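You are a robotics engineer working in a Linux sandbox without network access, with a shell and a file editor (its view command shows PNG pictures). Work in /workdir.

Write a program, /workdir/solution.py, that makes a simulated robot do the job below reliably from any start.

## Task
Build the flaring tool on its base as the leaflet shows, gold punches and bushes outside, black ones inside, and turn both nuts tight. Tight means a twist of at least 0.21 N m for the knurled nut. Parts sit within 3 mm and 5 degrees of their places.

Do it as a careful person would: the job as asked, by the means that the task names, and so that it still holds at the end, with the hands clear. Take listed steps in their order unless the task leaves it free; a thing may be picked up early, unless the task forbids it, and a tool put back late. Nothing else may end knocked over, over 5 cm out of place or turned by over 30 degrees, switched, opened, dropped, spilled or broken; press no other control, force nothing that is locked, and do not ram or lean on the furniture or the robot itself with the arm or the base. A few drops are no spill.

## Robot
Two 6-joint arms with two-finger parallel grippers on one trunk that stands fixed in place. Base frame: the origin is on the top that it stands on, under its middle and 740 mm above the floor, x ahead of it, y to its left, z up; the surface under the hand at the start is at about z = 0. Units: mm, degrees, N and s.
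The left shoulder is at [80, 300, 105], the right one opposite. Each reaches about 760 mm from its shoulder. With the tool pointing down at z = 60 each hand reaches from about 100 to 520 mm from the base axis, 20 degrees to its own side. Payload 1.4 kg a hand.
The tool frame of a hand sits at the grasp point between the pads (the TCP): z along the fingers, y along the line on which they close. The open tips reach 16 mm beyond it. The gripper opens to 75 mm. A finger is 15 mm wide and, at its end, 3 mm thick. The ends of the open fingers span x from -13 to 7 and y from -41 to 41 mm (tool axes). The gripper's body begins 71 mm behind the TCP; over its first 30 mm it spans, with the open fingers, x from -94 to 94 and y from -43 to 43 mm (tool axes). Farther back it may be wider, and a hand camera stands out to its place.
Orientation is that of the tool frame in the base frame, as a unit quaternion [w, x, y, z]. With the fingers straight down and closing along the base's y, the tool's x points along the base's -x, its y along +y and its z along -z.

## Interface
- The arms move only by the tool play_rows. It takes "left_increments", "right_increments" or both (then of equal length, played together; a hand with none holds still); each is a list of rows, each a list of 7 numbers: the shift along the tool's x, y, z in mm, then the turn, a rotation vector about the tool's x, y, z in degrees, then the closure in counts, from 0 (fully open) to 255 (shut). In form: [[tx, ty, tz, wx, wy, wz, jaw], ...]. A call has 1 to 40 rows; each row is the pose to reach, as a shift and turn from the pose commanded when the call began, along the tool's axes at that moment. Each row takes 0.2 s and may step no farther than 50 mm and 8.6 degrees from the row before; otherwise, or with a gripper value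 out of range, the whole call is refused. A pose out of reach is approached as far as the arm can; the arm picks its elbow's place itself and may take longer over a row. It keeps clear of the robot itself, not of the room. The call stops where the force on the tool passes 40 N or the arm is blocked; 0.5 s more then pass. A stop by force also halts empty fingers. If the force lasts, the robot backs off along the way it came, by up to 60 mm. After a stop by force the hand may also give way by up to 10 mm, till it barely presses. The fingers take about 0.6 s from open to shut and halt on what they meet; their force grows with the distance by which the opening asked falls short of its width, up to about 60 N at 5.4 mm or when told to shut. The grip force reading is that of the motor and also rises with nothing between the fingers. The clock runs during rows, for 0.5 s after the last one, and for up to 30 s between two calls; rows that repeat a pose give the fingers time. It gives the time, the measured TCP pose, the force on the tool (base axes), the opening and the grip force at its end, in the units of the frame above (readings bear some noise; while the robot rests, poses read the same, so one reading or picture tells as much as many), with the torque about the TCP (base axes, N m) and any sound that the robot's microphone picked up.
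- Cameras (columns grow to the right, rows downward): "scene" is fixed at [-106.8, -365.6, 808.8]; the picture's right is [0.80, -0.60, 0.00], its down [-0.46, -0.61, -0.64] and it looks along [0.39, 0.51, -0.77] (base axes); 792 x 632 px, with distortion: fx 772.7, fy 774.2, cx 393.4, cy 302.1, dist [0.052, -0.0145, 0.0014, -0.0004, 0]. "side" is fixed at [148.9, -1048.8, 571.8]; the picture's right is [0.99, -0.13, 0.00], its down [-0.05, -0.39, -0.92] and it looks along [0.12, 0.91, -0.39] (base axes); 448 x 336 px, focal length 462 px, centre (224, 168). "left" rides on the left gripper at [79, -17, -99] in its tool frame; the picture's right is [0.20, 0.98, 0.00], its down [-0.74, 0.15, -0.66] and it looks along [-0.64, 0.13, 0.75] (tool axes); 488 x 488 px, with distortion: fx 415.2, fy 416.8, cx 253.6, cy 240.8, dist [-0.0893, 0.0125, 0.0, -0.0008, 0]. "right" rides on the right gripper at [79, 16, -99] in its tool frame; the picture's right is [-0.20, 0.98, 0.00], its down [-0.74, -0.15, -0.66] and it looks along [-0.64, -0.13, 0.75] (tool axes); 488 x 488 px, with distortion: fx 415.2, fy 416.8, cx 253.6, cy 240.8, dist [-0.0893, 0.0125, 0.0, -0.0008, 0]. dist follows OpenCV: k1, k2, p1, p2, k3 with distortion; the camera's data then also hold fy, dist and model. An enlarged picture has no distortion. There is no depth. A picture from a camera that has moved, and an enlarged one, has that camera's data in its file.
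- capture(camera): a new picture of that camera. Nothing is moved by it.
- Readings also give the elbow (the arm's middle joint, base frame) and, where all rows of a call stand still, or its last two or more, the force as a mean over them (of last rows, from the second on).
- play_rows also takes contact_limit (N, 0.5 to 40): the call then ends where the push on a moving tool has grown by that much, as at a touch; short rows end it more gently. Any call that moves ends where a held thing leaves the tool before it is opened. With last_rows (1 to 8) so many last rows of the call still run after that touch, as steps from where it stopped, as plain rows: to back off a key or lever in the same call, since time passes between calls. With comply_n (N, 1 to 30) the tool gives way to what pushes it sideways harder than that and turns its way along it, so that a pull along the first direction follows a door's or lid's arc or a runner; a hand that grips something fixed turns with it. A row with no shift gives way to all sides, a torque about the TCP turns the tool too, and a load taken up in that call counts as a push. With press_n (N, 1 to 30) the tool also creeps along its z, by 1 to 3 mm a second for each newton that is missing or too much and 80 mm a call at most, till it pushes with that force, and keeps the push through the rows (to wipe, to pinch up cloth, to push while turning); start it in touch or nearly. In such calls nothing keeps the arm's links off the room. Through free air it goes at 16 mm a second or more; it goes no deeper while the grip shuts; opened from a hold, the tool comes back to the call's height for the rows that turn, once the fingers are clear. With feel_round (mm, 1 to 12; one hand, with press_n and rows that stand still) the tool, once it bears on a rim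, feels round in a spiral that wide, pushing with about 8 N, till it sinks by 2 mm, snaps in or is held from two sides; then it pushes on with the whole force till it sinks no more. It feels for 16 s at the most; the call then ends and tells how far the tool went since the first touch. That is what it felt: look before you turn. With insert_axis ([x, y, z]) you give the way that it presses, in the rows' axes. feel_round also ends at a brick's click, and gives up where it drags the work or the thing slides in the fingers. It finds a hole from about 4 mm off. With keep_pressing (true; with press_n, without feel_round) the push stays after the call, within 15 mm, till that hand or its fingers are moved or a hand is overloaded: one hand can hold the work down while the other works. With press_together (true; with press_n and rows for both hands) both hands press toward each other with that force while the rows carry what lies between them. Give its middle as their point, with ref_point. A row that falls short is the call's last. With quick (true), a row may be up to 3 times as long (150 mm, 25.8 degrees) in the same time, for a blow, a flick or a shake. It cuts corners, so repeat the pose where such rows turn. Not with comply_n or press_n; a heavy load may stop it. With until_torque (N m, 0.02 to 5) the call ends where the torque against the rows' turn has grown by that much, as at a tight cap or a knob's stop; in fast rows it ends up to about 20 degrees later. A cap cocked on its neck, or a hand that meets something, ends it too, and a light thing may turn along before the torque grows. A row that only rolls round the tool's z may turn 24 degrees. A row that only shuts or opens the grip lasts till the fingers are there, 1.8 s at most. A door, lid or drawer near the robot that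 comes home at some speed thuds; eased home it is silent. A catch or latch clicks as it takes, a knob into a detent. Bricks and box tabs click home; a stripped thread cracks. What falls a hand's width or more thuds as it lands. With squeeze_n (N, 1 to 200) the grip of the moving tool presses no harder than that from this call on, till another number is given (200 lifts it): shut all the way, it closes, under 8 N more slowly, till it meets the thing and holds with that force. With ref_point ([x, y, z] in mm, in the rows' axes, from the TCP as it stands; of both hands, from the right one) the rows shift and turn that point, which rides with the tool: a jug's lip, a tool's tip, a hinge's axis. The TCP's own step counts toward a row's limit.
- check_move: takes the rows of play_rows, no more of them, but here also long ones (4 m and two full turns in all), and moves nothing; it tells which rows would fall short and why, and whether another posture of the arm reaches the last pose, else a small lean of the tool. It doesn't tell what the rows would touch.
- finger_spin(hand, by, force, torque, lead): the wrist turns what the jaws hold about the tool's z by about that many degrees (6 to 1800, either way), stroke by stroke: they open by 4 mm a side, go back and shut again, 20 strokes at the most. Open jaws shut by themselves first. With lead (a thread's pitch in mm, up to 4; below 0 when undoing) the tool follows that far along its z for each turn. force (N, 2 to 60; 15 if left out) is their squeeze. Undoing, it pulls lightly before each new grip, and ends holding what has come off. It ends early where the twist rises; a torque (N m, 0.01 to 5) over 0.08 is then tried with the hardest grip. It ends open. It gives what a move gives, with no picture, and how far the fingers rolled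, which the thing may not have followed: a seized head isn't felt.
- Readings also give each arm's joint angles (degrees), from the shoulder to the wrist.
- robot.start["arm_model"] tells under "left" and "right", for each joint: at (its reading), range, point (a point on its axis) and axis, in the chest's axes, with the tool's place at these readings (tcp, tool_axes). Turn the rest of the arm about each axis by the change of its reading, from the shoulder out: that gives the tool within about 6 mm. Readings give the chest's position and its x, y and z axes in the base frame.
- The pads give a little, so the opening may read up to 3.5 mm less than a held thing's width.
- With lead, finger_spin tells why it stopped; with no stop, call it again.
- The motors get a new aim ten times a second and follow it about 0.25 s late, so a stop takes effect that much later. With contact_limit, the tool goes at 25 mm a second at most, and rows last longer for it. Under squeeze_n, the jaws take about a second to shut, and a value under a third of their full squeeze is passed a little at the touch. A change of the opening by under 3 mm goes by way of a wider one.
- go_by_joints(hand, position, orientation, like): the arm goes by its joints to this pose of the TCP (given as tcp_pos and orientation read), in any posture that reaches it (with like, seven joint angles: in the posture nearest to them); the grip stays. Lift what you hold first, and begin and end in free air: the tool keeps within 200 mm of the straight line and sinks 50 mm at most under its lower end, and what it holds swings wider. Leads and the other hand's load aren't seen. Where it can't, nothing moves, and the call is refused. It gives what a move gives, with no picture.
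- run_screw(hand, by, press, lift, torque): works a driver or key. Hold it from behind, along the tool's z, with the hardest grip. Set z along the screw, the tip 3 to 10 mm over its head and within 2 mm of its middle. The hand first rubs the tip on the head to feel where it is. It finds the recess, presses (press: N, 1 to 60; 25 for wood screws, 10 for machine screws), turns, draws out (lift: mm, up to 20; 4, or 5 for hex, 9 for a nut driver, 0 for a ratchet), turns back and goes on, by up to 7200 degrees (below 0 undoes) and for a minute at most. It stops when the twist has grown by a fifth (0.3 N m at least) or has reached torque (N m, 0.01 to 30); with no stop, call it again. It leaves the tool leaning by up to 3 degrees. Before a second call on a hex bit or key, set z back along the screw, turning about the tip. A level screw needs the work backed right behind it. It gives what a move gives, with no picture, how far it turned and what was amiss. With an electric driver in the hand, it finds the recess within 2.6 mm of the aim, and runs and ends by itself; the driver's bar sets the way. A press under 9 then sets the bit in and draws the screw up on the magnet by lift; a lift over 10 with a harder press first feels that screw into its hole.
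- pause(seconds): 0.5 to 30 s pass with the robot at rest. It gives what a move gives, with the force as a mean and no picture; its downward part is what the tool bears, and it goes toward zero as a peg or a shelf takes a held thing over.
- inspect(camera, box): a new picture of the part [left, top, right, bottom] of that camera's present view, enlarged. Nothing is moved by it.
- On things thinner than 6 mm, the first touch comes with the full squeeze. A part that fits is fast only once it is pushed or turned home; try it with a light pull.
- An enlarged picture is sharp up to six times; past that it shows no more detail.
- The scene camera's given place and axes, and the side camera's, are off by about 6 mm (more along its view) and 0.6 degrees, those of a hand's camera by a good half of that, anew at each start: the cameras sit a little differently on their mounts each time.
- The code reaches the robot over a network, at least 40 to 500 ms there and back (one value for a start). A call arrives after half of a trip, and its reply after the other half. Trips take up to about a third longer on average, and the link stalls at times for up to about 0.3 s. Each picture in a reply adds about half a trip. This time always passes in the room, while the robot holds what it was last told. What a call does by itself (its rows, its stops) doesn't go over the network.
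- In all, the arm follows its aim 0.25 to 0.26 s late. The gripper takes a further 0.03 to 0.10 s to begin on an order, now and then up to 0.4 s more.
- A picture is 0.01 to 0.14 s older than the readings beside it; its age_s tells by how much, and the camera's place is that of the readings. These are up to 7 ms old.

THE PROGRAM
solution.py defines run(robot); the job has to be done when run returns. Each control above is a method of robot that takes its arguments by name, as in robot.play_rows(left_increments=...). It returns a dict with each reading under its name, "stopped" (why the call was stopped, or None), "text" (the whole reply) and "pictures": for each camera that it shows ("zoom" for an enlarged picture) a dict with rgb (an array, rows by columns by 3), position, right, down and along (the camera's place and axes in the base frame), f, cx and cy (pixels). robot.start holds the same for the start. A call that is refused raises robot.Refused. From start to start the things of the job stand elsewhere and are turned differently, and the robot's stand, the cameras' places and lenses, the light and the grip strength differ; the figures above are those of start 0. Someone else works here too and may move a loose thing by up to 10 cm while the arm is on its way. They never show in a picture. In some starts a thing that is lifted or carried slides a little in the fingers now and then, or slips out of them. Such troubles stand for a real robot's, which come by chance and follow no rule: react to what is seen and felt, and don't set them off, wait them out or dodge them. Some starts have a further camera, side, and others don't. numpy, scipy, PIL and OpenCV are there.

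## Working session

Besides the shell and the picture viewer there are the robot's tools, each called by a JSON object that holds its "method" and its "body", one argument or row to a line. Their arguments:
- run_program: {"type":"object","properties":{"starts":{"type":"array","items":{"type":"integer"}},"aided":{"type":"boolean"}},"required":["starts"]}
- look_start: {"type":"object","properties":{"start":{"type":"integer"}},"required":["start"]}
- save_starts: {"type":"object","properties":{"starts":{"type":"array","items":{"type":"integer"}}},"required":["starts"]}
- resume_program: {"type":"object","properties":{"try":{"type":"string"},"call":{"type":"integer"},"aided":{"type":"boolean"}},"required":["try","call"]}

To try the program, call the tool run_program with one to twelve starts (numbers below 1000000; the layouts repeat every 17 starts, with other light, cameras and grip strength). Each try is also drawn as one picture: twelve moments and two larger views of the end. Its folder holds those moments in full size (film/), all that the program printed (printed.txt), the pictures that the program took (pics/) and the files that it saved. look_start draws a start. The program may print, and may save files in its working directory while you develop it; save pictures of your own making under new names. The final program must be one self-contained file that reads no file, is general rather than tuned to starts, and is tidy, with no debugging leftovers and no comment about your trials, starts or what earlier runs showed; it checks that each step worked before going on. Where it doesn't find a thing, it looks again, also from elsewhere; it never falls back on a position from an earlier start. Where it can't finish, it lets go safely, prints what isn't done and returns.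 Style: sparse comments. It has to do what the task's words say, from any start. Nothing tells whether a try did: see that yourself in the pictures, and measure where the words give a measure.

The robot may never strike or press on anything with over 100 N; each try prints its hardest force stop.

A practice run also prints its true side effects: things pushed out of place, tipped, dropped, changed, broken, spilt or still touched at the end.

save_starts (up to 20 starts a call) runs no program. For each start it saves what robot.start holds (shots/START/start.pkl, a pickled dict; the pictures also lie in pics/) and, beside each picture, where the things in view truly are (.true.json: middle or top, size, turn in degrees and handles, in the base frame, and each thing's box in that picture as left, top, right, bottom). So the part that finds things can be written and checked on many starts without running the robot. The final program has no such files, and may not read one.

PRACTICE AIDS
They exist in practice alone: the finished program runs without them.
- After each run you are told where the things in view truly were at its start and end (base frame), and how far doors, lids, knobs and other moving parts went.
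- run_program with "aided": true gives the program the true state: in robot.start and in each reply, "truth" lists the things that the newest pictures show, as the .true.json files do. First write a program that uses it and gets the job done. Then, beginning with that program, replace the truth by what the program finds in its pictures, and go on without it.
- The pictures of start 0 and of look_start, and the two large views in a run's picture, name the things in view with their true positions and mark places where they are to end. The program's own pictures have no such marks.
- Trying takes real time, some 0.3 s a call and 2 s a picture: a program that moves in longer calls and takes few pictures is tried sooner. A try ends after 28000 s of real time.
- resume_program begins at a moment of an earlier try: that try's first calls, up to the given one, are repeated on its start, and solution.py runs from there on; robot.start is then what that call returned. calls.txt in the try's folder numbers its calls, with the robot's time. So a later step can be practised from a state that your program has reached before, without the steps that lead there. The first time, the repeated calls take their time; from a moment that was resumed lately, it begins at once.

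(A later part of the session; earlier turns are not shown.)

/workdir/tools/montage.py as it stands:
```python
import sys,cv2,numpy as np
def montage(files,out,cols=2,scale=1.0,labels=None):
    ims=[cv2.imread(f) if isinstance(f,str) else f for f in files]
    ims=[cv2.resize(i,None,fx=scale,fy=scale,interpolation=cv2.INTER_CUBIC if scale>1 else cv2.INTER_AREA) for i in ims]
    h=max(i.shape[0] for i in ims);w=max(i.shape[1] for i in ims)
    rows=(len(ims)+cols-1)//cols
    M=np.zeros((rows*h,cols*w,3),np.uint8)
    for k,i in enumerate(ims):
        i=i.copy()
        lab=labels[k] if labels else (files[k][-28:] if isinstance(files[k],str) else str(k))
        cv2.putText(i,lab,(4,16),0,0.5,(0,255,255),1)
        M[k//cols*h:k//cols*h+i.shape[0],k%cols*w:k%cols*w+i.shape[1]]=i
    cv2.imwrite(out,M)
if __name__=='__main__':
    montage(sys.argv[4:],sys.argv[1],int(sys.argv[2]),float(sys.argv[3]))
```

{"method": "run_program", "body": {
  "starts": [17,18,19,20,21,22]
}}

```text
start 17: the program ran to its end; ended at 202 s after 99 calls; force stops 0; side effects: none; picture: runs/026_start17/film.png
truly, at the start (base frame, mm): tool base middle [255.0, 111.0, 58.0], turned 150.0 degrees; die plate middle [218.0, -187.0, 7.0], turned -87.0 degrees; punch plate middle [448.0, 133.0, 7.0], turned -119.0 degrees; backing plate middle [509.0, -121.0, 26.0], turned -77.0 degrees; gold die bush middle [317.0, 458.0, 34.0], turned -90.0 degrees; gold punch middle [554.0, 218.0, 5.0], turned -71.0 degrees; black die bush middle [317.0, 354.0, 34.0], turned -90.0 degrees; black punch middle [231.0, 313.0, 5.0], turned -57.0 degrees; black die bush middle [317.0, 302.0, 34.0], turned -90.0 degrees; black punch middle [549.0, 372.0, 5.0], turned 14.0 degrees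; gold die bush middle [317.0, 406.0, 34.0], turned -90.0 degrees; gold punch middle [339.0, 246.0, 5.0], turned -134.0 degrees; dowel pin middle [277.0, 246.0, 20.0], turned -29.0 degrees; brass collar middle [421.0, 406.0, 40.0], turned -90.0 degrees; die spring middle [473.0, 406.0, 54.0], turned -90.0 degrees; dowel pin middle [324.0, 510.0, 20.0], turned 60.0 degrees
truly, at the end (base frame, mm): tool base middle [255.0, 111.0, 58.0], turned 150.0 degrees; die plate middle [218.0, -187.0, 7.0], turned -87.0 degrees; punch plate middle [448.0, 133.0, 7.0], turned -119.0 degrees; backing plate middle [509.0, -121.0, 26.0], turned -77.0 degrees; gold die bush middle [317.0, 458.0, 34.0], turned -90.0 degrees; gold punch middle [554.0, 218.0, 5.0], turned -71.0 degrees; black die bush middle [317.0, 354.0, 34.0], turned -90.0 degrees; black punch middle [231.0, 313.0, 5.0], turned -57.0 degrees; black die bush middle [317.0, 302.0, 34.0], turned -90.0 degrees; black punch middle [549.0, 372.0, 5.0], turned 14.0 degrees; gold die bush middle [317.0, 406.0, 34.0], turned -90.0 degrees; gold punch middle [339.0, 246.0, 5.0], turned -134.0 degrees; dowel pin middle [277.0, 246.0, 20.0], turned -29.0 degrees; brass collar middle [421.0, 406.0, 40.0], turned -90.0 degrees; die spring middle [473.0, 406.0, 54.0], turned -90.0 degrees; dowel pin middle [324.0, 510.0, 20.0], turned 60.0 degrees

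start 18: the program ran to its end; ended at 222 s after 118 calls; force stops 0; side effects: none; picture: runs/026_start18/film.png
truly, at the start (base frame, mm): tool base middle [467.0, -111.0, 58.0], turned -120.0 degrees; die plate middle [336.0, -173.0, 7.0], turned 95.0 degrees; punch plate middle [165.0, -409.0, 13.0], turned -106.0 degrees; backing plate middle [393.0, -467.0, 26.0], turned -112.0 degrees; gold die bush middle [317.0, 208.0, 34.0], turned -90.0 degrees; gold punch middle [224.0, 9.0, 5.0], turned 161.0 degrees; black die bush middle [317.0, 104.0, 34.0], turned -90.0 degrees; black punch middle [192.0, 135.0, 5.0], turned 92.0 degrees; black die bush middle [317.0, 52.0, 34.0], turned -90.0 degrees; black punch middle [134.0, -6.0, 5.0], turned 150.0 degrees; gold die bush middle [317.0, 156.0, 34.0], turned -90.0 degrees; gold punch middle [493.0, 312.0, 5.0], turned 143.0 degrees; dowel pin middle [267.0, 268.0, 20.0], turned 91.0 degrees; brass collar middle [421.0, 156.0, 40.0], turned -90.0 degrees; die spring middle [473.0, 156.0, 54.0], turned -90.0 degrees; dowel pin middle [263.0, 59.0, 20.0], turned -21.0 degrees
truly, at the end (base frame, mm): tool base middle [467.0, -111.0, 58.0], turned -120.0 degrees; die plate middle [336.0, -173.0, 7.0], turned 95.0 degrees; punch plate middle [165.0, -409.0, 13.0], turned -106.0 degrees; backing plate middle [393.0, -467.0, 26.0], turned -112.0 degrees; gold die bush middle [317.0, 208.0, 34.0], turned -90.0 degrees; gold punch middle [224.0, 9.0, 5.0], turned 161.0 degrees; black die bush middle [317.0, 104.0, 34.0], turned -90.0 degrees; black punch middle [192.0, 135.0, 5.0], turned 92.0 degrees; black die bush middle [317.0, 52.0, 34.0], turned -90.0 degrees; black punch middle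 [134.0, -6.0, 5.0], turned 150.0 degrees; gold die bush middle [317.0, 156.0, 34.0], turned -90.0 degrees; gold punch middle [493.0, 312.0, 5.0], turned 143.0 degrees; dowel pin middle [267.0, 268.0, 20.0], turned 91.0 degrees; brass collar middle [421.0, 156.0, 40.0], turned -90.0 degrees; die spring middle [473.0, 156.0, 54.0], turned -90.0 degrees; dowel pin middle [263.0, 59.0, 20.0], turned -21.0 degrees

start 19: the program ran to its end; ended at 139 s after 65 calls; force stops 0; side effects: none; picture: runs/026_start19/film.png
truly, at the start (base frame, mm): tool base middle [369.0, 121.0, 58.0], turned -90.0 degrees; die plate middle [318.0, -160.0, 17.0], turned 147.0 degrees; punch plate middle [455.0, -233.0, 29.0], turned -84.0 degrees; backing plate middle [540.0, -224.0, 26.0], turned -84.0 degrees; gold die bush middle [291.0, 474.0, 34.0], turned -82.0 degrees; gold punch middle [254.0, -7.0, 5.0], turned -137.0 degrees; black die bush middle [306.0, 371.0, 34.0], turned -82.0 degrees; black punch middle [635.0, 454.0, 5.0], turned 143.0 degrees; black die bush middle [313.0, 320.0, 34.0], turned -82.0 degrees; black punch middle [442.0, 217.0, 5.0], turned 12.0 degrees; gold die bush middle [298.0, 423.0, 34.0], turned -82.0 degrees; gold punch middle [239.0, 108.0, 5.0], turned -168.0 degrees; dowel pin middle [440.0, 261.0, 20.0], turned 117.0 degrees; brass collar middle [401.0, 438.0, 40.0], turned -82.0 degrees; die spring middle [453.0, 445.0, 54.0], turned -82.0 degrees; dowel pin middle [491.0, 233.0, 20.0], turned -115.0 degrees
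truly, at the end (base frame, mm): tool base middle [369.0, 121.0, 58.0], turned -90.0 degrees; die plate middle [318.0, -160.0, 17.0], turned 147.0 degrees; punch plate middle [455.0, -233.0, 29.0], turned -84.0 degrees; backing plate middle [540.0, -224.0, 26.0], turned -84.0 degrees; gold die bush middle [291.0, 474.0, 34.0], turned -82.0 degrees; gold punch middle [254.0, -7.0, 5.0], turned -137.0 degrees; black die bush middle [306.0, 371.0, 34.0], turned -82.0 degrees; black punch middle [635.0, 454.0, 5.0], turned 143.0 degrees; black die bush middle [313.0, 320.0, 34.0], turned -82.0 degrees; black punch middle [442.0, 217.0, 5.0], turned 12.0 degrees; gold die bush middle [298.0, 423.0, 34.0], turned -82.0 degrees; gold punch middle [239.0, 108.0, 5.0], turned -168.0 degrees; dowel pin middle [440.0, 261.0, 20.0], turned 117.0 degrees; brass collar middle [401.0, 438.0, 40.0], turned -82.0 degrees; die spring middle [453.0, 445.0, 54.0], turned -82.0 degrees; dowel pin middle [491.0, 233.0, 20.0], turned -115.0 degrees

start 20: the program ran to its end; ended at 275 s after 130 calls; force stops 0; side effects: none; picture: runs/026_start20/film.png
truly, at the start (base frame, mm): tool base middle [436.0, 155.0, 58.0], turned 75.0 degrees; die plate middle [190.0, -168.0, 7.0], turned -171.0 degrees; punch plate middle [178.0, 71.0, 7.0], turned 25.0 degrees; backing plate middle [459.0, -186.0, 26.0], turned -95.0 degrees; gold die bush middle [267.0, 508.0, 34.0], turned -90.0 degrees; gold punch middle [370.0, 288.0, 5.0], turned -93.0 degrees; black die bush middle [267.0, 404.0, 34.0], turned -90.0 degrees; black punch middle [282.0, 187.0, 5.0], turned -38.0 degrees; black die bush middle [267.0, 352.0, 34.0], turned -90.0 degrees; black punch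 middle [233.0, 175.0, 5.0], turned -166.0 degrees; gold die bush middle [267.0, 456.0, 34.0], turned -90.0 degrees; gold punch middle [484.0, 525.0, 5.0], turned -152.0 degrees; dowel pin middle [188.0, 420.0, 20.0], turned -2.0 degrees; brass collar middle [371.0, 456.0, 40.0], turned -90.0 degrees; die spring middle [423.0, 456.0, 54.0], turned -90.0 degrees; dowel pin middle [241.0, 271.0, 20.0], turned 165.0 degrees
truly, at the end (base frame, mm): tool base middle [436.0, 155.0, 58.0], turned 75.0 degrees; die plate middle [190.0, -168.0, 7.0], turned -171.0 degrees; punch plate middle [178.0, 71.0, 7.0], turned 25.0 degrees; backing plate middle [459.0, -186.0, 26.0], turned -95.0 degrees; gold punch middle [370.0, 288.0, 5.0], turned -93.0 degrees; black die bush middle [267.0, 404.0, 34.0], turned -90.0 degrees; black punch middle [282.0, 187.0, 5.0], turned -38.0 degrees; black die bush middle [267.0, 352.0, 34.0], turned -90.0 degrees; black punch middle [233.0, 175.0, 5.0], turned -166.0 degrees; gold die bush middle [267.0, 456.0, 34.0], turned -90.0 degrees; gold punch middle [484.0, 525.0, 5.0], turned -152.0 degrees; dowel pin middle [188.0, 420.0, 20.0], turned -2.0 degrees; brass collar middle [371.0, 456.0, 40.0], turned -90.0 degrees; die spring middle [423.0, 456.0, 54.0], turned -90.0 degrees; dowel pin middle [241.0, 271.0, 20.0], turned 165.0 degrees; brass collar middle [371.0, 404.0, 40.0], turned -90.0 degrees

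start 21: the program ran to its end; ended at 14 s after 7 calls; force stops 0; side effects: none; picture: runs/026_start21/film.png
truly, at the start (base frame, mm): tool base middle [433.0, -166.0, 58.0], turned -2.0 degrees; die plate middle [189.0, -256.0, 13.0], turned -140.0 degrees; punch plate middle [278.0, -426.0, 19.0], turned 178.0 degrees; backing plate middle [414.0, -377.0, 26.0], turned -94.0 degrees; gold die bush middle [240.0, 212.0, 34.0], turned -88.0 degrees; gold punch middle [484.0, 43.0, 5.0], turned -179.0 degrees; black die bush middle [245.0, 108.0, 34.0], turned -88.0 degrees; black punch middle [486.0, -9.0, 5.0], turned 40.0 degrees; black die bush middle [247.0, 56.0, 34.0], turned -88.0 degrees; black punch middle [360.0, 355.0, 5.0], turned 56.0 degrees; gold die bush middle [243.0, 160.0, 34.0], turned -88.0 degrees; gold punch middle [444.0, -61.0, 5.0], turned -14.0 degrees; dowel pin middle [264.0, 330.0, 20.0], turned -19.0 degrees; brass collar middle [346.0, 164.0, 40.0], turned -88.0 degrees; die spring middle [398.0, 166.0, 54.0], turned -88.0 degrees; dowel pin middle [394.0, -2.0, 20.0], turned -59.0 degrees
truly, at the end (base frame, mm): tool base middle [433.0, -166.0, 58.0], turned -2.0 degrees; die plate middle [189.0, -256.0, 13.0], turned -140.0 degrees; punch plate middle [278.0, -426.0, 19.0], turned 178.0 degrees; backing plate middle [414.0, -377.0, 26.0], turned -94.0 degrees; gold punch middle [484.0, 43.0, 5.0], turned -179.0 degrees; black die bush middle [245.0, 108.0, 34.0], turned -88.0 degrees; black punch middle [486.0, -9.0, 5.0], turned 40.0 degrees; black die bush middle [247.0, 56.0, 34.0], turned -88.0 degrees; black punch middle [360.0, 355.0, 5.0], turned 56.0 degrees; gold punch middle [444.0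, -61.0, 5.0], turned -14.0 degrees; dowel pin middle [264.0, 330.0, 20.0], turned -19.0 degrees; brass collar middle [346.0, 164.0, 40.0], turned -88.0 degrees; die spring middle [398.0, 166.0, 54.0], turned -88.0 degrees; dowel pin middle [394.0, -2.0, 20.0], turned -59.0 degrees; brass collar middle [349.0, 112.0, 40.0], turned -88.0 degrees; die spring middle [401.0, 114.0, 54.0], turned -88.0 degrees
FAIL cannot find the base and the parts block

start 22: the program ran to its end; ended at 138 s after 64 calls; force stops 0; side effects: none; picture: runs/026_start22/film.png
truly, at the start (base frame, mm): tool base middle [280.0, 42.0, 58.0], turned 177.0 degrees; die plate middle [286.0, -196.0, 7.0], turned 89.0 degrees; punch plate middle [399.0, -349.0, 29.0], turned -109.0 degrees; backing plate middle [481.0, -376.0, 26.0], turned -109.0 degrees; gold die bush middle [335.0, 347.0, 34.0], turned -90.0 degrees; black die bush middle [334.0, 243.0, 34.0], turned -90.0 degrees; black punch middle [136.0, 94.0, 5.0], turned -44.0 degrees; black die bush middle [334.0, 191.0, 34.0], turned -90.0 degrees; black punch middle [221.0, 197.0, 5.0], turned -127.0 degrees; gold die bush middle [334.0, 295.0, 34.0], turned -90.0 degrees; gold punch middle [557.0, 266.0, 5.0], turned -63.0 degrees; dowel pin middle [405.0, 136.0, 20.0], turned -83.0 degrees; brass collar middle [438.0, 294.0, 40.0], turned -90.0 degrees; die spring middle [490.0, 294.0, 54.0], turned -90.0 degrees; dowel pin middle [542.0, 334.0, 20.0], turned 133.0 degrees; brass collar middle [438.0, 242.0, 40.0], turned -90.0 degrees
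truly, at the end (base frame, mm): tool base middle [280.0, 42.0, 58.0], turned 177.0 degrees; die plate middle [286.0, -196.0, 7.0], turned 89.0 degrees; punch plate middle [399.0, -349.0, 29.0], turned -109.0 degrees; backing plate middle [481.0, -376.0, 26.0], turned -109.0 degrees; gold die bush middle [335.0, 347.0, 34.0], turned -90.0 degrees; gold punch middle [605.0, 444.0, 5.0], turned -145.0 degrees; black die bush middle [334.0, 243.0, 34.0], turned -90.0 degrees; black punch middle [136.0, 94.0, 5.0], turned -44.0 degrees; black die bush middle [334.0, 191.0, 34.0], turned -90.0 degrees; black punch middle [221.0, 197.0, 5.0], turned -127.0 degrees; gold die bush middle [334.0, 295.0, 34.0], turned -90.0 degrees; gold punch middle [557.0, 266.0, 5.0], turned -63.0 degrees; dowel pin middle [405.0, 136.0, 20.0], turned -83.0 degrees; brass collar middle [438.0, 294.0, 40.0], turned -90.0 degrees; die spring middle [490.0, 294.0, 54.0], turned -90.0 degrees; dowel pin middle [542.0, 334.0, 20.0], turned 133.0 degrees
```

```bash
cd /workdir; for s in 17 18 19 20 22; do echo == $s; grep -E 'THING|limits|missing|calls|STOP|TEXT' runs/026_start$s/log.txt | cut -c1-150; done; echo; cat runs/026_start21/log.txt | cut -c1-160 | head -60
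```

```text
== 17
  86   90   missing ['punch plate', 'backing plate', 'die plate', 'rack'] [680, np.int64(755), 520]
  91  105   missing ['punch plate', 'backing plate', 'die plate', 'rack'] [np.int64(785), np.int64(755), 520]
  96  114   missing ['punch plate', 'backing plate', 'die plate', 'rack'] [np.int64(785), np.int64(755), 520]
 100  121   missing ['punch plate', 'backing plate', 'die plate', 'rack'] [np.int64(785), np.int64(755), 520]
 104  128   missing ['punch plate', 'backing plate', 'die plate', 'rack'] [np.int64(785), np.int64(755), 520]
 105  130   missing ['punch plate', 'backing plate', 'die plate', 'rack'] [np.int64(785), np.int64(755), 520]
 107  133   missing ['punch plate', 'backing plate', 'die plate', 'rack'] [np.int64(785), np.int64(755), 520]
 114  143   missing ['backing plate', 'die plate', 'rack'] [np.int64(785), np.int64(755), 520]
 116  146   missing ['backing plate', 'die plate', 'rack'] [np.int64(785), np.int64(755), 520]
 126  160   missing ['die plate', 'rack'] [np.int64(785), np.int64(755), 520]
 129  164   missing ['die plate', 'rack'] [np.int64(785), np.int64(755), 520]
 133  171   missing ['die plate', 'rack'] [np.int64(785), np.int64(755), 520]
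 134  174   missing ['die plate', 'rack'] [np.int64(785), np.int64(755), 520]
 139  180   missing ['die plate', 'rack'] [np.int64(785), np.int64(755), 520]
 143  187   missing ['die plate', 'rack'] [np.int64(785), np.int64(755), 520]
 151  201   missing ['rack'] [np.int64(785), np.int64(755), 520]
 151  201 THING board [408.1 372.9  17.5]  tilt 0/0
 151  201 THING base [262.8 107.1  58.5] [ 7.8 -3.9  0.5] tilt 0/0
 151  201 THING leaflet [660.5  94.3 139.2]  tilt 60/178
 151  201 THING dowel [288.  241.3  20. ] [11.  -4.7  0. ] tilt 0/-126
 151  201 THING gold punch [563.1 207.    5. ] [  9.1 -11.    0. ] tilt 82/-163
 151  201 THING black punch [561.6 361.2   5.1] [ 12.6 -10.8   0.1] tilt 83/-76
 151  201 THING black punch [243.4 308.4   5. ] [12.4 -4.6  0. ] tilt 82/-148
 151  201 THING gold punch [349.7 239.6   4.9] [10.7 -6.4 -0.1] tilt 82/146
 151  201 THING dowel [225.4  61.2  12.9] [ -51.6 -184.8   -7.1] tilt 115/-176
 151  201 THING punch plate [456.1 123.3   7. ] [ 8.1 -9.7  0. ] tilt 0/153
 151  201 THING backing plate [ 511.7 -131.3   27.4] [  2.7 -10.3   1.4] tilt 0/162
 151  201 THING die plate [ 216.6 -191.8    7.1] [-1.4 -4.8  0.1] tilt 0/100
 151  201 limits [np.int64(785), np.int64(755), 520]
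 151  201 calls 99
== 18
  93  116   missing ['punch plate'] [np.int64(785), np.int64(525), np.int64(655)]
  96  121   missing ['punch plate'] [np.int64(785), np.int64(525), np.int64(665)]
 100  128   missing ['punch plate'] [np.int64(785), np.int64(525), np.int64(665)]
 101  130   missing ['punch plate'] [np.int64(785), np.int64(525), np.int64(665)]
 103  133   missing ['punch plate'] [np.int64(785), np.int64(525), np.int64(665)]
 104  136   missing ['punch plate'] [np.int64(785), np.int64(525), np.int64(665)]
 106  138   missing ['punch plate'] [np.int64(785), np.int64(525), np.int64(665)]
 107  141   missing ['punch plate'] [np.int64(785), np.int64(525), np.int64(665)]
 111  146   missing ['punch plate'] [np.int64(785), np.int64(525), np.int64(665)]
 114  152   missing ['punch plate'] [np.int64(785), np.int64(525), np.int64(665)]
 116  155   missing ['punch plate'] [np.int64(785), np.int64(525), np.int64(665)]
 117  157   missing ['punch plate'] [np.int64(785), np.int64(525), np.int64(665)]
 120  163   missing ['punch plate'] [np.int64(785), np.int64(525), np.int64(665)]
 122  168   missing ['punch plate'] [np.int64(785), np.int64(525), np.int64(665)]
 124  171   missing ['punch plate'] [np.int64(785), np.int64(525), np.int64(665)]
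 127  177   missing ['punch plate'] [np.int64(785), np.int64(525), np.int64(665)]
 130  184   missing ['punch plate'] [np.int64(785), np.int64(525), np.int64(665)]
 133  191   missing ['punch plate'] [np.int64(785), np.int64(525), np.int64(665)]
 136  194   missing ['punch plate'] [np.int64(785), np.int64(525), np.int64(665)]
 139  200   missing ['punch plate'] [np.int64(785), np.int64(525), np.int64(665)]
 141  204   missing ['punch plate'] [np.int64(785), np.int64(525), np.int64(665)]
 151  221   missing [] [np.int64(785), np.int64(525), np.int64(665)]
 151  221 THING board [400.8 127.1  17.5]  tilt 0/0
 151  221 THING base [ 474.9 -115.3   58.5] [ 7.9 -4.3  0.5] tilt 0/0
 151  221 THING leaflet [ 661.1 -144.7  144.5]  tilt 59/179
 151  221 THING backing plate [ 396.3 -472.8   26.5] [ 3.3 -5.8  0.5] tilt 0/110
 151  221 THING die plate [ 342.6 -175.3    7.7] [ 6.6 -2.3  0.7] tilt 0/174
 151  221 THING rack [ 319.  -443.1    9.5]  tilt 0/-4
 151  221 THING black punch [138.7  -8.5   4.9] [ 4.7 -2.5 -0.1] tilt 83/60
 151  221 THING dowel [268.8  56.1  20. ] [ 5.8 -2.9  0. ] tilt 0/96
 151  221 THING black punch [197.2 132.4   4.9] [ 5.2 -2.6 -0.1] tilt 83/0
 151  221 THING gold punch [229.1   5.8   4.9] [ 5.1 -3.2 -0.1] tilt 83/71
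 151  221 THING gold punch [499.1 307.    4.9] [ 6.1 -5.  -0.1] tilt 82/53
 151  221 THING dowel [273.3 265.1  20. ] [ 6.3 -2.9  0. ] tilt 0/113
 151  221 THING punch plate [ 169.2 -414.3   13.8] [ 4.2 -5.3  0.8] tilt 16/160
 151  221 limits [np.int64(785), np.int64(525), np.int64(665)]
 151  221 calls 118
== 19
 106  138   missing [] [np.int64(785), np.int64(765), 520]
 106  138 THING board [388.6 407.1  17.5]  tilt 0/0
 106  138 THING base [377.8 120.   58.5] [ 8.8 -1.   0.5] tilt 0/0
 106  138 THING leaflet [636.9 169.7 137.1]  tilt 59/-175
 106  138 THING punch plate [ 460.6 -235.6   28. ] [ 5.6 -2.6 -1. ] tilt 1/149
 106  138 THING backing plate [ 548.  -227.6   26.1] [ 8.  -3.6  0.1] tilt 1/126
 106  138 THING die plate [ 324.3 -162.8   17.2] [ 6.3 -2.8  0.2] tilt 9/175
 106  138 THING rack [ 464.  -235.4   12.1]  tilt 0/54
 106  138 THING black punch [643.6 451.    4.8] [ 8.6 -3.  -0.2] tilt 83/54
 106  138 THING black punch [451.1 215.2   4.9] [ 9.1 -1.8 -0.1] tilt 83/-75
 106  138 THING dowel [449.4 259.3  20. ] [ 9.4 -1.7  0. ] tilt 0/91
 106  138 THING gold punch [263.7  -8.3   4.9] [ 9.7 -1.3 -0.1] tilt 83/131
 106  138 THING gold punch [248.3 106.3   4.9] [ 9.3 -1.7 -0.1] tilt 83/102
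 106  138 THING dowel [500.4 231.3  20. ] [ 9.4 -1.7  0. ] tilt 0/87
 106  138 limits [np.int64(785), np.int64(765), 520]
 106  138 calls 65
== 20
 100  121   missing ['backing plate', 'die plate', 'rack', 'gold punch'] [np.int64(725), np.int64(815), 520]
 111  126   missing ['backing plate', 'die plate', 'rack', 'gold punch'] [np.int64(725), np.int64(815), 520]
 115  136   missing ['backing plate', 'die plate', 'rack'] [np.int64(725), np.int64(815), 520]
 117  140   missing ['backing plate', 'die plate', 'rack'] [np.int64(725), np.int64(815), 520]
 119  143   missing ['backing plate', 'die plate', 'rack'] [np.int64(725), np.int64(815), 520]
 121  146   missing ['backing plate', 'die plate', 'rack'] [np.int64(725), np.int64(815), 520]
 123  149   missing ['backing plate', 'die plate', 'rack'] [np.int64(725), np.int64(815), 520]
 125  152   missing ['backing plate', 'die plate', 'rack'] [np.int64(725), np.int64(815), 520]
 128  156   missing ['backing plate', 'die plate', 'rack'] [np.int64(725), np.int64(815), 520]
 134  165   missing ['backing plate', 'die plate'] [np.int64(725), np.int64(815), 520]
 143  179   missing ['backing plate'] [np.int64(725), np.int64(815), 520]
 144  182   missing ['backing plate'] [np.int64(725), np.int64(815), 520]
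 146  185   missing ['backing plate'] [np.int64(725), np.int64(815), 520]
 148  187   missing ['backing plate'] [np.int64(725), np.int64(815), 520]
 153  196   missing ['backing plate'] [np.int64(725), np.int64(815), 520]
 155  199   missing ['backing plate'] [np.int64(725), np.int64(815), 520]
 156  202   missing ['backing plate'] [np.int64(725), np.int64(815), 520]
 159  205   missing ['backing plate'] [np.int64(725), np.int64(815), 520]
 163  213   missing ['backing plate'] [np.int64(725), np.int64(815), 520]
 167  220   missing ['backing plate'] [np.int64(725), np.int64(815), 520]
 169  224   missing ['backing plate'] [np.int64(725), np.int64(815), 520]
 170  226   missing ['backing plate'] [np.int64(725), np.int64(815), 520]
 173  230   missing ['backing plate'] [np.int64(725), np.int64(815), 520]
 176  236   missing ['backing plate'] [np.int64(725), np.int64(815), np.int64(755)]
 178  240   missing ['backing plate'] [np.int64(725), np.int64(815), np.int64(755)]
 180  244   missing ['backing plate'] [np.int64(725), np.int64(815), np.int64(755)]
 184  252   missing ['backing plate'] [np.int64(725), np.int64(815), np.int64(755)]
 187  258   missing ['backing plate'] [np.int64(725), np.int64(815), np.int64(755)]
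 196  274   missing [] [np.int64(725), np.int64(815), np.int64(755)]
 196  274 THING board [343.7 431.1  17.5]  tilt 0/0
 196  274 THING base [433.6 155.1  58.5] [-2.4  0.1  0.5] tilt 0/0
 196  274 THING leaflet [605.4 127.8 136.4]  tilt 59/179
 196  274 THING punch plate [172.5  72.6   7.5] [-5.5  1.6  0.5] tilt 0/94
 196  274 THING gold punch [368.3 288.3   4.9] [-1.7  0.3 -0.1] tilt 83/176
 196  274 THING black punch [230.8 177.1   4.9] [-2.2  2.1 -0.1] tilt 83/104
 196  274 THING black punch [279.3 187.9   5.1] [-2.7  0.9  0.1] tilt 82/-130
 196  274 THING dowel [239.7 272.7  20. ] [-1.3  1.7  0. ] tilt 0/-21
 196  274 THING dowel [187.6 422.   20. ] [-0.4  2.   0. ] tilt 0/15
 196  274 THING gold punch [484.  525.    4.9] [-0.  -0.  -0.1] tilt 82/118
 196  274 THING rack [ 324.2 -174.1   11.5]  tilt 0/53
 196  274 THING die plate [ 180.4 -168.     8. ] [-9.6  0.   1. ] tilt 0/-50
 196  274 THING backing plate [660.7 316.8   3.3] [201.7 502.8 -22.7] tilt 2/104
 196  274 limits [np.int64(725), np.int64(815), np.int64(755)]
 196  274 calls 130
== 22
 107  137   missing [] [np.int64(775), np.int64(665), 520]
 107  137 THING board [402.7 269.2  17.5]  tilt 0/0
 107  137 THING base [272.4  43.1  58.5] [-7.6  1.1  0.5] tilt 0/0
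 107  137 THING leaflet [635.5 -17.7 138.6]  tilt 59/178
 107  137 THING punch plate [ 389.6 -349.3   30.9] [-9.4 -0.3  1.9] tilt 0/117
 107  137 THING backing plate [ 473.8 -377.4   28.6] [-7.2 -1.4  2.6] tilt 0/121
 107  137 THING die plate [ 276.4 -196.9    9.8] [-9.6 -0.9  2.8] tilt 0/38
 107  137 THING rack [ 393.9 -347.     6.7]  tilt 0/-12
 107  137 THING dowel [396.8 136.9  20. ] [-8.2  0.9  0. ] tilt 0/-56
 107  137 THING gold punch [546.6 265.5   5. ] [-10.4  -0.5   0. ] tilt 82/-153
 107  137 THING black punch [127.7  94.    4.9] [-8.3 -0.  -0.1] tilt 82/-134
 107  137 THING dowel [532.5 334.4  20. ] [-9.5  0.4  0. ] tilt 0/-20
 107  137 THING gold punch [594.9 443.9   4.9] [ 37.9 177.9  -0.1] tilt 83/124
 107  137 THING black punch [212.  197.5   4.9] [-9.   0.5 -0.1] tilt 83/140
 107  137 limits [np.int64(775), np.int64(665), 520]
 107  137 calls 64

   4    4    fit#3 board         sup 0.27 sc 0.12 n 581 [-17.4  -2.3  -2.8   0.1  -0.1  -3.4] [2.5 3.2 3.1]
   4    4       slab board [ 308.6 -290.3   14.7] 0.27 0.48 1.0
   4    4    fit#3 board         sup 0.31 sc 0.13 n 616 [  0.7 -40.4   8.4   0.    0.   -1.3] [2.5 3.9 3.4]
   4    4       slab board [ 293.7 -328.4   25.9] 0.31 0.52 1.0
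   4    4    fit#3 board         sup 0.40 sc 0.18 n 622 [12.8 -1.1 -0.8  0.5 -0.1  0.6] [2.4 3.7 3.2]
   4    4       slab board [ 283.8 -355.1   16.7] 0.4 0.55 0.92
   4    4    fit#3 board         sup 0.30 sc 0.13 n 659 [ -2.1 -16.1   3.7   0.2   0.2   2.3] [2.3 3.1 3. ]
   4    4       slab board [ 301.9 -271.1   21.2] 0.3 0.44 1.0
   4    4    fit#3 board         sup 0.29 sc 0.13 n 607 [ -4.9 -47.6   8.7   0.1   0.2   2.8] [2.6 3.3 3. ]
   4    4       slab board [ 343.1 -302.6   26.2] 0.29 0.5 1.0
   4    4    fit#3 board         sup 0.27 sc 0.12 n 632 [13.2 10.7 -0.2 -0.1  0.   2.4] [2.6 3.5 3.2]
   4    4       slab board [ 306.2 -310.3   17.3] 0.27 0.53 1.0
   5    4    fit#3 base          sup 0.93 sc 0.52 n 270 [10.8 -8.1  0.7  0.1  0.1 -2.1] [2.9 2.7 3.2]
   5    4       slab base [ 432.1 -176.4   59.2] 0.93 0.87 1.0
   6    4    fit#3 leaflet       sup 0.87 sc 0.47 n 445 [-6.  10.5  8.5 -0.3  0.4 -1.3] [3.5 1.8 1.9]
   6    4       slab leaflet [658.3 -99.5 137.6] 0.87 0.98 0.74
   9   10    fit#5 board         sup 0.30 sc 0.14 n 567 [-14.8   0.4  -2.    0.2  -0.3  -3.1] [2.5 3.2 3.1]
   9   10       slab board [ 311.2 -287.6   15.5] 0.3 0.49 1.0
  10   10    fit#5 board         sup 0.29 sc 0.13 n 622 [-10.7 -44.5   8.4   0.   -0.   -2. ] [2.3 3.8 3.2]
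  10   10       slab board [ 282.3 -332.5   25.9] 0.29 0.52 1.0
  10   10    fit#5 board         sup 0.30 sc 0.12 n 611 [ -1.3 -19.2   2.6   0.2   0.2   0.9] [2.5 3.6 3.3]
  10   10       slab board [ 302.7 -274.2   20.1] 0.3 0.45 1.0
  10   10    fit#5 board         sup 0.39 sc 0.19 n 620 [-7.8 -3.6 -2.6  0.5 -0.1  1.1] [2.4 3.7 3.2]
  10   10       slab board [ 285.2 -357.6   14.9] 0.39 0.55 0.93
  10   10    fit#5 board         sup 0.28 sc 0.13 n 573 [ -7.1 -48.5   8.1   0.    0.3   1.8] [2.7 3.6 3.2]
  10   10       slab board [ 340.9 -303.5   25.6] 0.28 0.52 1.0
  11   10    fit#5 board         sup 0.26 sc 0.12 n 610 [ 3.   8.4 -1.6 -0.1  0.1  2.7] [2.7 3.6 3.3]
  11   10       slab board [ 307.  -312.6   15.9] 0.26 0.57 1.0
  14   13    fit#7 board         sup 0.27 sc 0.12 n 580 [-17.5  -2.5  -2.2   0.1  -0.2  -3.5] [2.5 3.2 3.2]
  14   13       slab board [ 308.5 -290.5   15.3] 0.27 0.47 1.0
  14   13    fit#7 board         sup 0.33 sc 0.14 n 623 [-10.7 -44.3   8.3   0.   -0.   -1.9] [2.3 3.7 3.2]
  14   13       slab board [ 282.3 -332.3   25.8] 0.33 0.55 1.0
  14   13    fit#7 board         sup 0.28 sc 0.12 n 612 [ -1.3 -18.9   2.6   0.2   0.1   1.6] [2.5 3.6 3.3]
  14   13       slab board [ 302.7 -273.9   20.1] 0.28 0.46 1.0
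  14   13    fit#7 board         sup 0.38 sc 0.18 n 622 [  1.6 -11.7  -0.5   0.5  -0.1   0.6] [2.4 3.7 3.2]
  14   13       slab board [ 283.6 -354.7   17. ] 0.38 0.54 0.92
  15   13    fit#7 board         sup 0.28 sc 0.12 n 572 [ -6.6 -48.2   8.6   0.    0.2   1.9] [2.7 3.6 3.2]
  15   13       slab board [ 341.4 -303.2   26.1] 0.28 0.52 1.0
  15   13    fit#7 board         sup 0.26 sc 0.12 n 611 [ 3.3  7.9 -1.6  0.   0.2  2.8] [2.7 3.6 3.3]
  15   13       slab board [ 307.3 -313.1   15.9] 0.26 0.52 1.0
  15   13 Traceback (most recent call last):
  File "solution.py", line 12, in run
    try: survey(bench)
         ~~~~~~^^^^^^^
  File "/workdir/src/j_survey.py", line 168, in survey
    raise Trouble("cannot find the base and the parts block")
d_arm.Trouble: cannot find the base and the parts block

  15   13 THING base [ 432.1 -176.4   59.2] [ -0.9 -10.4   1.2] tilt 0/-52
  15   13 THING leaflet [658.3 -99.5 137.6]  tilt 60/178
  15   13 limits [np.int64(775), 520, np.int64(615)]
  15   13 calls 7
```

```bash
cd /workdir; for s in 17 18 20 21; do echo == $s; grep -E 'slab' runs/026_start$s/log.txt | cut -c1-110 | head -24; ls runs/026_start$s/pics | grep scene | grep png | head -5; done
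```

```text
== 17
   7    6       slab board [400.2 368.1  16.1] 0.94 0.8 1.0
   7    6       slab base [261.1 102.6  56.5] 0.83 0.93 0.62
   8    6       slab leaflet [658.9  97.6 137.4] 0.93 0.99 0.59
  58   90       slab punch plate [446.4 115.7  19.5] 0.75 0.94 0.48
  58   90       slab punch plate [465.5 142.7  10.3] 0.56 0.79 0.59
  58   90       slab punch plate [486.4 178.5  12.8] 0.22 0.56 0.84
  58   90       slab punch plate [486.  212.8  24.5] 0.23 0.4 0.95
  58   90       slab punch plate [488.7 107.3  17.2] 0.5 0.76 0.39
  58   90       slab punch plate [415.1 144.   22.2] 0.28 0.34 0.95
  59   90       slab backing plate [687.7 -87.8  17.2] 0.29 0.78 0.61
  59   90       slab backing plate [654.7 -98.5  15.4] 0.52 0.86 0.4
  59   90       slab backing plate [ 515.7 -126.6   19.5] 0.87 0.82 0.47
  59   90       slab backing plate [ 533.1 -184.7   15.9] 0.89 0.72 0.27
  59   90       slab backing plate [ 544.5 -227.5   13.7] 0.44 0.71 0.34
  59   90       slab backing plate [612.5 -99.3  16.7] 0.26 0.84 0.42
  60   90       slab die plate [ 525.6 -175.4   19.2] 0.38 0.68 0.56
  60   90       slab die plate [ 527.8 -197.7   21.4] 0.36 0.65 0.54
  60   90       slab die plate [ 654.4 -100.2   15.6] 0.2 0.84 0.74
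  60   90       slab die plate [689.3 -87.3  20.9] 0.24 0.96 0.79
  60   90       slab die plate [ 628.  -102.5   18.3] 0.28 0.75 0.62
  61   90       slab die plate [ 519.2 -136.6    9.9] 0.34 0.4 0.38
  61   90       slab rack [ 425.4 -146.9   14.5] 0.54 0.81 0.25
  61   90       slab rack [ 401.2 -138.5   11.3] 0.37 0.89 0.31
  89  105       slab punch plate [449.4 153.4   8.8] 0.37 0.4 0.38
000_scene.png
004_scene.png
050_scene.png
065_scene.png
== 18
   5    6       slab board [389.7 137.6  25.6] 0.9 0.86 1.0
   5    6       slab base [ 463.1 -103.7   59.9] 0.9 0.88 1.0
   6    6       slab leaflet [ 663.9 -138.   130.5] 0.65 0.98 0.97
   6    6       slab leaflet [ 654.9 -132.7  135.3] 0.52 0.98 0.95
   6    6       slab leaflet [ 701.7 -156.6  129.3] 0.41 0.97 0.84
   6    6       slab leaflet [ 663.6 -137.7  130.9] 0.67 0.98 0.97
   6    6       slab leaflet [ 651.1 -134.7  144.2] 0.94 0.97 0.97
  54   84       slab punch plate [ 167.9 -413.3   18.9] 0.88 0.97 0.46
  54   84       slab punch plate [ 180.1 -371.1   18.4] 0.41 0.66 0.69
  54   84       slab punch plate [ 188.5 -341.2   19.6] 0.24 0.55 0.77
  54   84       slab punch plate [ 214.1 -411.1   21.1] 0.48 0.58 0.56
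  54   84       slab punch plate [ 139.  -397.4   19. ] 0.55 0.75 0.41
  54   84       slab punch plate [ 179.4 -302.    18.3] 0.13 0.37 0.97
  57   84       slab backing plate [ 401.2 -476.3   17.6] 0.72 0.89 1.0
  57   84       slab backing plate [ 391.9 -503.8   14.4] 0.32 0.77 1.0
  57   84       slab backing plate [ 409.7 -454.4   18. ] 0.48 0.81 1.0
  57   84       slab backing plate [ 341.3 -206.8   15.9] 0.36 0.51 1.0
  57   84       slab backing plate [ 340.1 -134.3   15.2] 0.35 0.49 1.0
  57   84       slab backing plate [390.6 551.   19. ] 0.22 1.0 0.66
  59   84       slab die plate [ 338.7 -176.7   18.1] 0.85 0.88 1.0
  59   84       slab rack [ 316.7 -441.6   12. ] 0.74 0.77 0.84
  59   84       slab rack [ 302.5 -449.8   10.9] 0.5 0.81 0.7
  59   84       slab rack [ 316.1 -441.2   13. ] 0.71 0.77 0.84
  59   84       slab rack [ 299.2 -448.4   12.2] 0.51 0.85 0.7
000_scene.png
004_scene.png
050_scene.png
081_scene.png
== 20
   5    4       slab board [352.6 427.   15.5] 0.94 0.85 1.0
   6    4       slab base [443.1 153.   57.4] 0.85 0.9 0.8
   6    4       slab leaflet [639.8 142.9 127. ] 0.37 0.93 0.84
   6    4       slab leaflet [617.5 128.9 132.1] 0.9 0.92 0.82
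  59   94       slab punch plate [169.8  66.2  18.2] 0.82 0.95 0.84
  62   94       slab backing plate [ 461.4 -184.1   15.6] 0.76 0.79 0.63
  62   94       slab backing plate [603.2 -74.8  17.2] 0.18 0.72 0.68
  62   94       slab backing plate [ 456.5 -210.6   18.4] 0.49 0.65 0.69
  63   94       slab backing plate [661.1 -50.    8.6] 0.3 0.77 0.9
  63   94       slab backing plate [ 455.  -271.8   12.3] 0.24 0.4 1.0
  63   94       slab backing plate [ 476.3 -394.9   17.6] 0.14 0.96 0.81
  68   94       slab die plate [ 453.7 -226.7   16.9] 0.31 0.73 0.93
  68   94       slab die plate [636.3 -60.1  23.9] 0.12 0.88 1.0
  68   94       slab die plate [ 459.  -208.4   14.8] 0.19 0.82 0.82
  68   94       slab die plate [ 435.7 -240.2   16.7] 0.43 0.36 0.98
  68   94       slab die plate [598.  -70.1  19.9] 0.08 0.87 0.77
  68   94       slab die plate [ 503.5 -380.6   22.4] 0.27 0.65 0.92
  68   94       slab rack [ 369.5 -175.8    9.7] 0.65 0.77 0.36
  68   94       slab rack [ 344.4 -159.4    8.2] 0.5 0.91 0.36
  69   94       slab rack [ 327.6 -172.    10.8] 0.57 0.85 0.28
  69   94       slab rack [ 339.5 -161.4   13.5] 0.48 0.92 0.36
  69   94       slab rack [ 356.7 -262.4    9.2] 0.28 0.35 0.85
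  69   94       slab rack [ 344.2 -248.     7.8] 0.48 0.42 0.64
 105  126       slab backing plate [610.2 -65.2  23.8] 0.39 0.68 1.0
000_scene.png
003_scene.png
051_scene.png
075_scene.png
== 21
   4    4       slab board [ 308.6 -290.3   14.7] 0.27 0.48 1.0
   4    4       slab board [ 293.7 -328.4   25.9] 0.31 0.52 1.0
   4    4       slab board [ 283.8 -355.1   16.7] 0.4 0.55 0.92
   4    4       slab board [ 301.9 -271.1   21.2] 0.3 0.44 1.0
   4    4       slab board [ 343.1 -302.6   26.2] 0.29 0.5 1.0
   4    4       slab board [ 306.2 -310.3   17.3] 0.27 0.53 1.0
   5    4       slab base [ 432.1 -176.4   59.2] 0.93 0.87 1.0
   6    4       slab leaflet [658.3 -99.5 137.6] 0.87 0.98 0.74
   9   10       slab board [ 311.2 -287.6   15.5] 0.3 0.49 1.0
  10   10       slab board [ 282.3 -332.5   25.9] 0.29 0.52 1.0
  10   10       slab board [ 302.7 -274.2   20.1] 0.3 0.45 1.0
  10   10       slab board [ 285.2 -357.6   14.9] 0.39 0.55 0.93
  10   10       slab board [ 340.9 -303.5   25.6] 0.28 0.52 1.0
  11   10       slab board [ 307.  -312.6   15.9] 0.26 0.57 1.0
  14   13       slab board [ 308.5 -290.5   15.3] 0.27 0.47 1.0
  14   13       slab board [ 282.3 -332.3   25.8] 0.33 0.55 1.0
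  14   13       slab board [ 302.7 -273.9   20.1] 0.28 0.46 1.0
  14   13       slab board [ 283.6 -354.7   17. ] 0.38 0.54 0.92
  15   13       slab board [ 341.4 -303.2   26.1] 0.28 0.52 1.0
  15   13       slab board [ 307.3 -313.1   15.9] 0.26 0.52 1.0
000_scene.png
003_scene.png
006_scene.png
008_scene.png
```

```bash
cd /workdir; python tools/montage.py /tmp/m.jpg 3 0.66 runs/026_start17/pics/050_scene.png runs/026_start17/pics/065_scene.png runs/026_start18/pics/050_scene.png runs/026_start20/pics/051_scene.png runs/026_start20/pics/075_scene.png runs/026_start21/pics/003_scene.png
```

```text
(no output)
```

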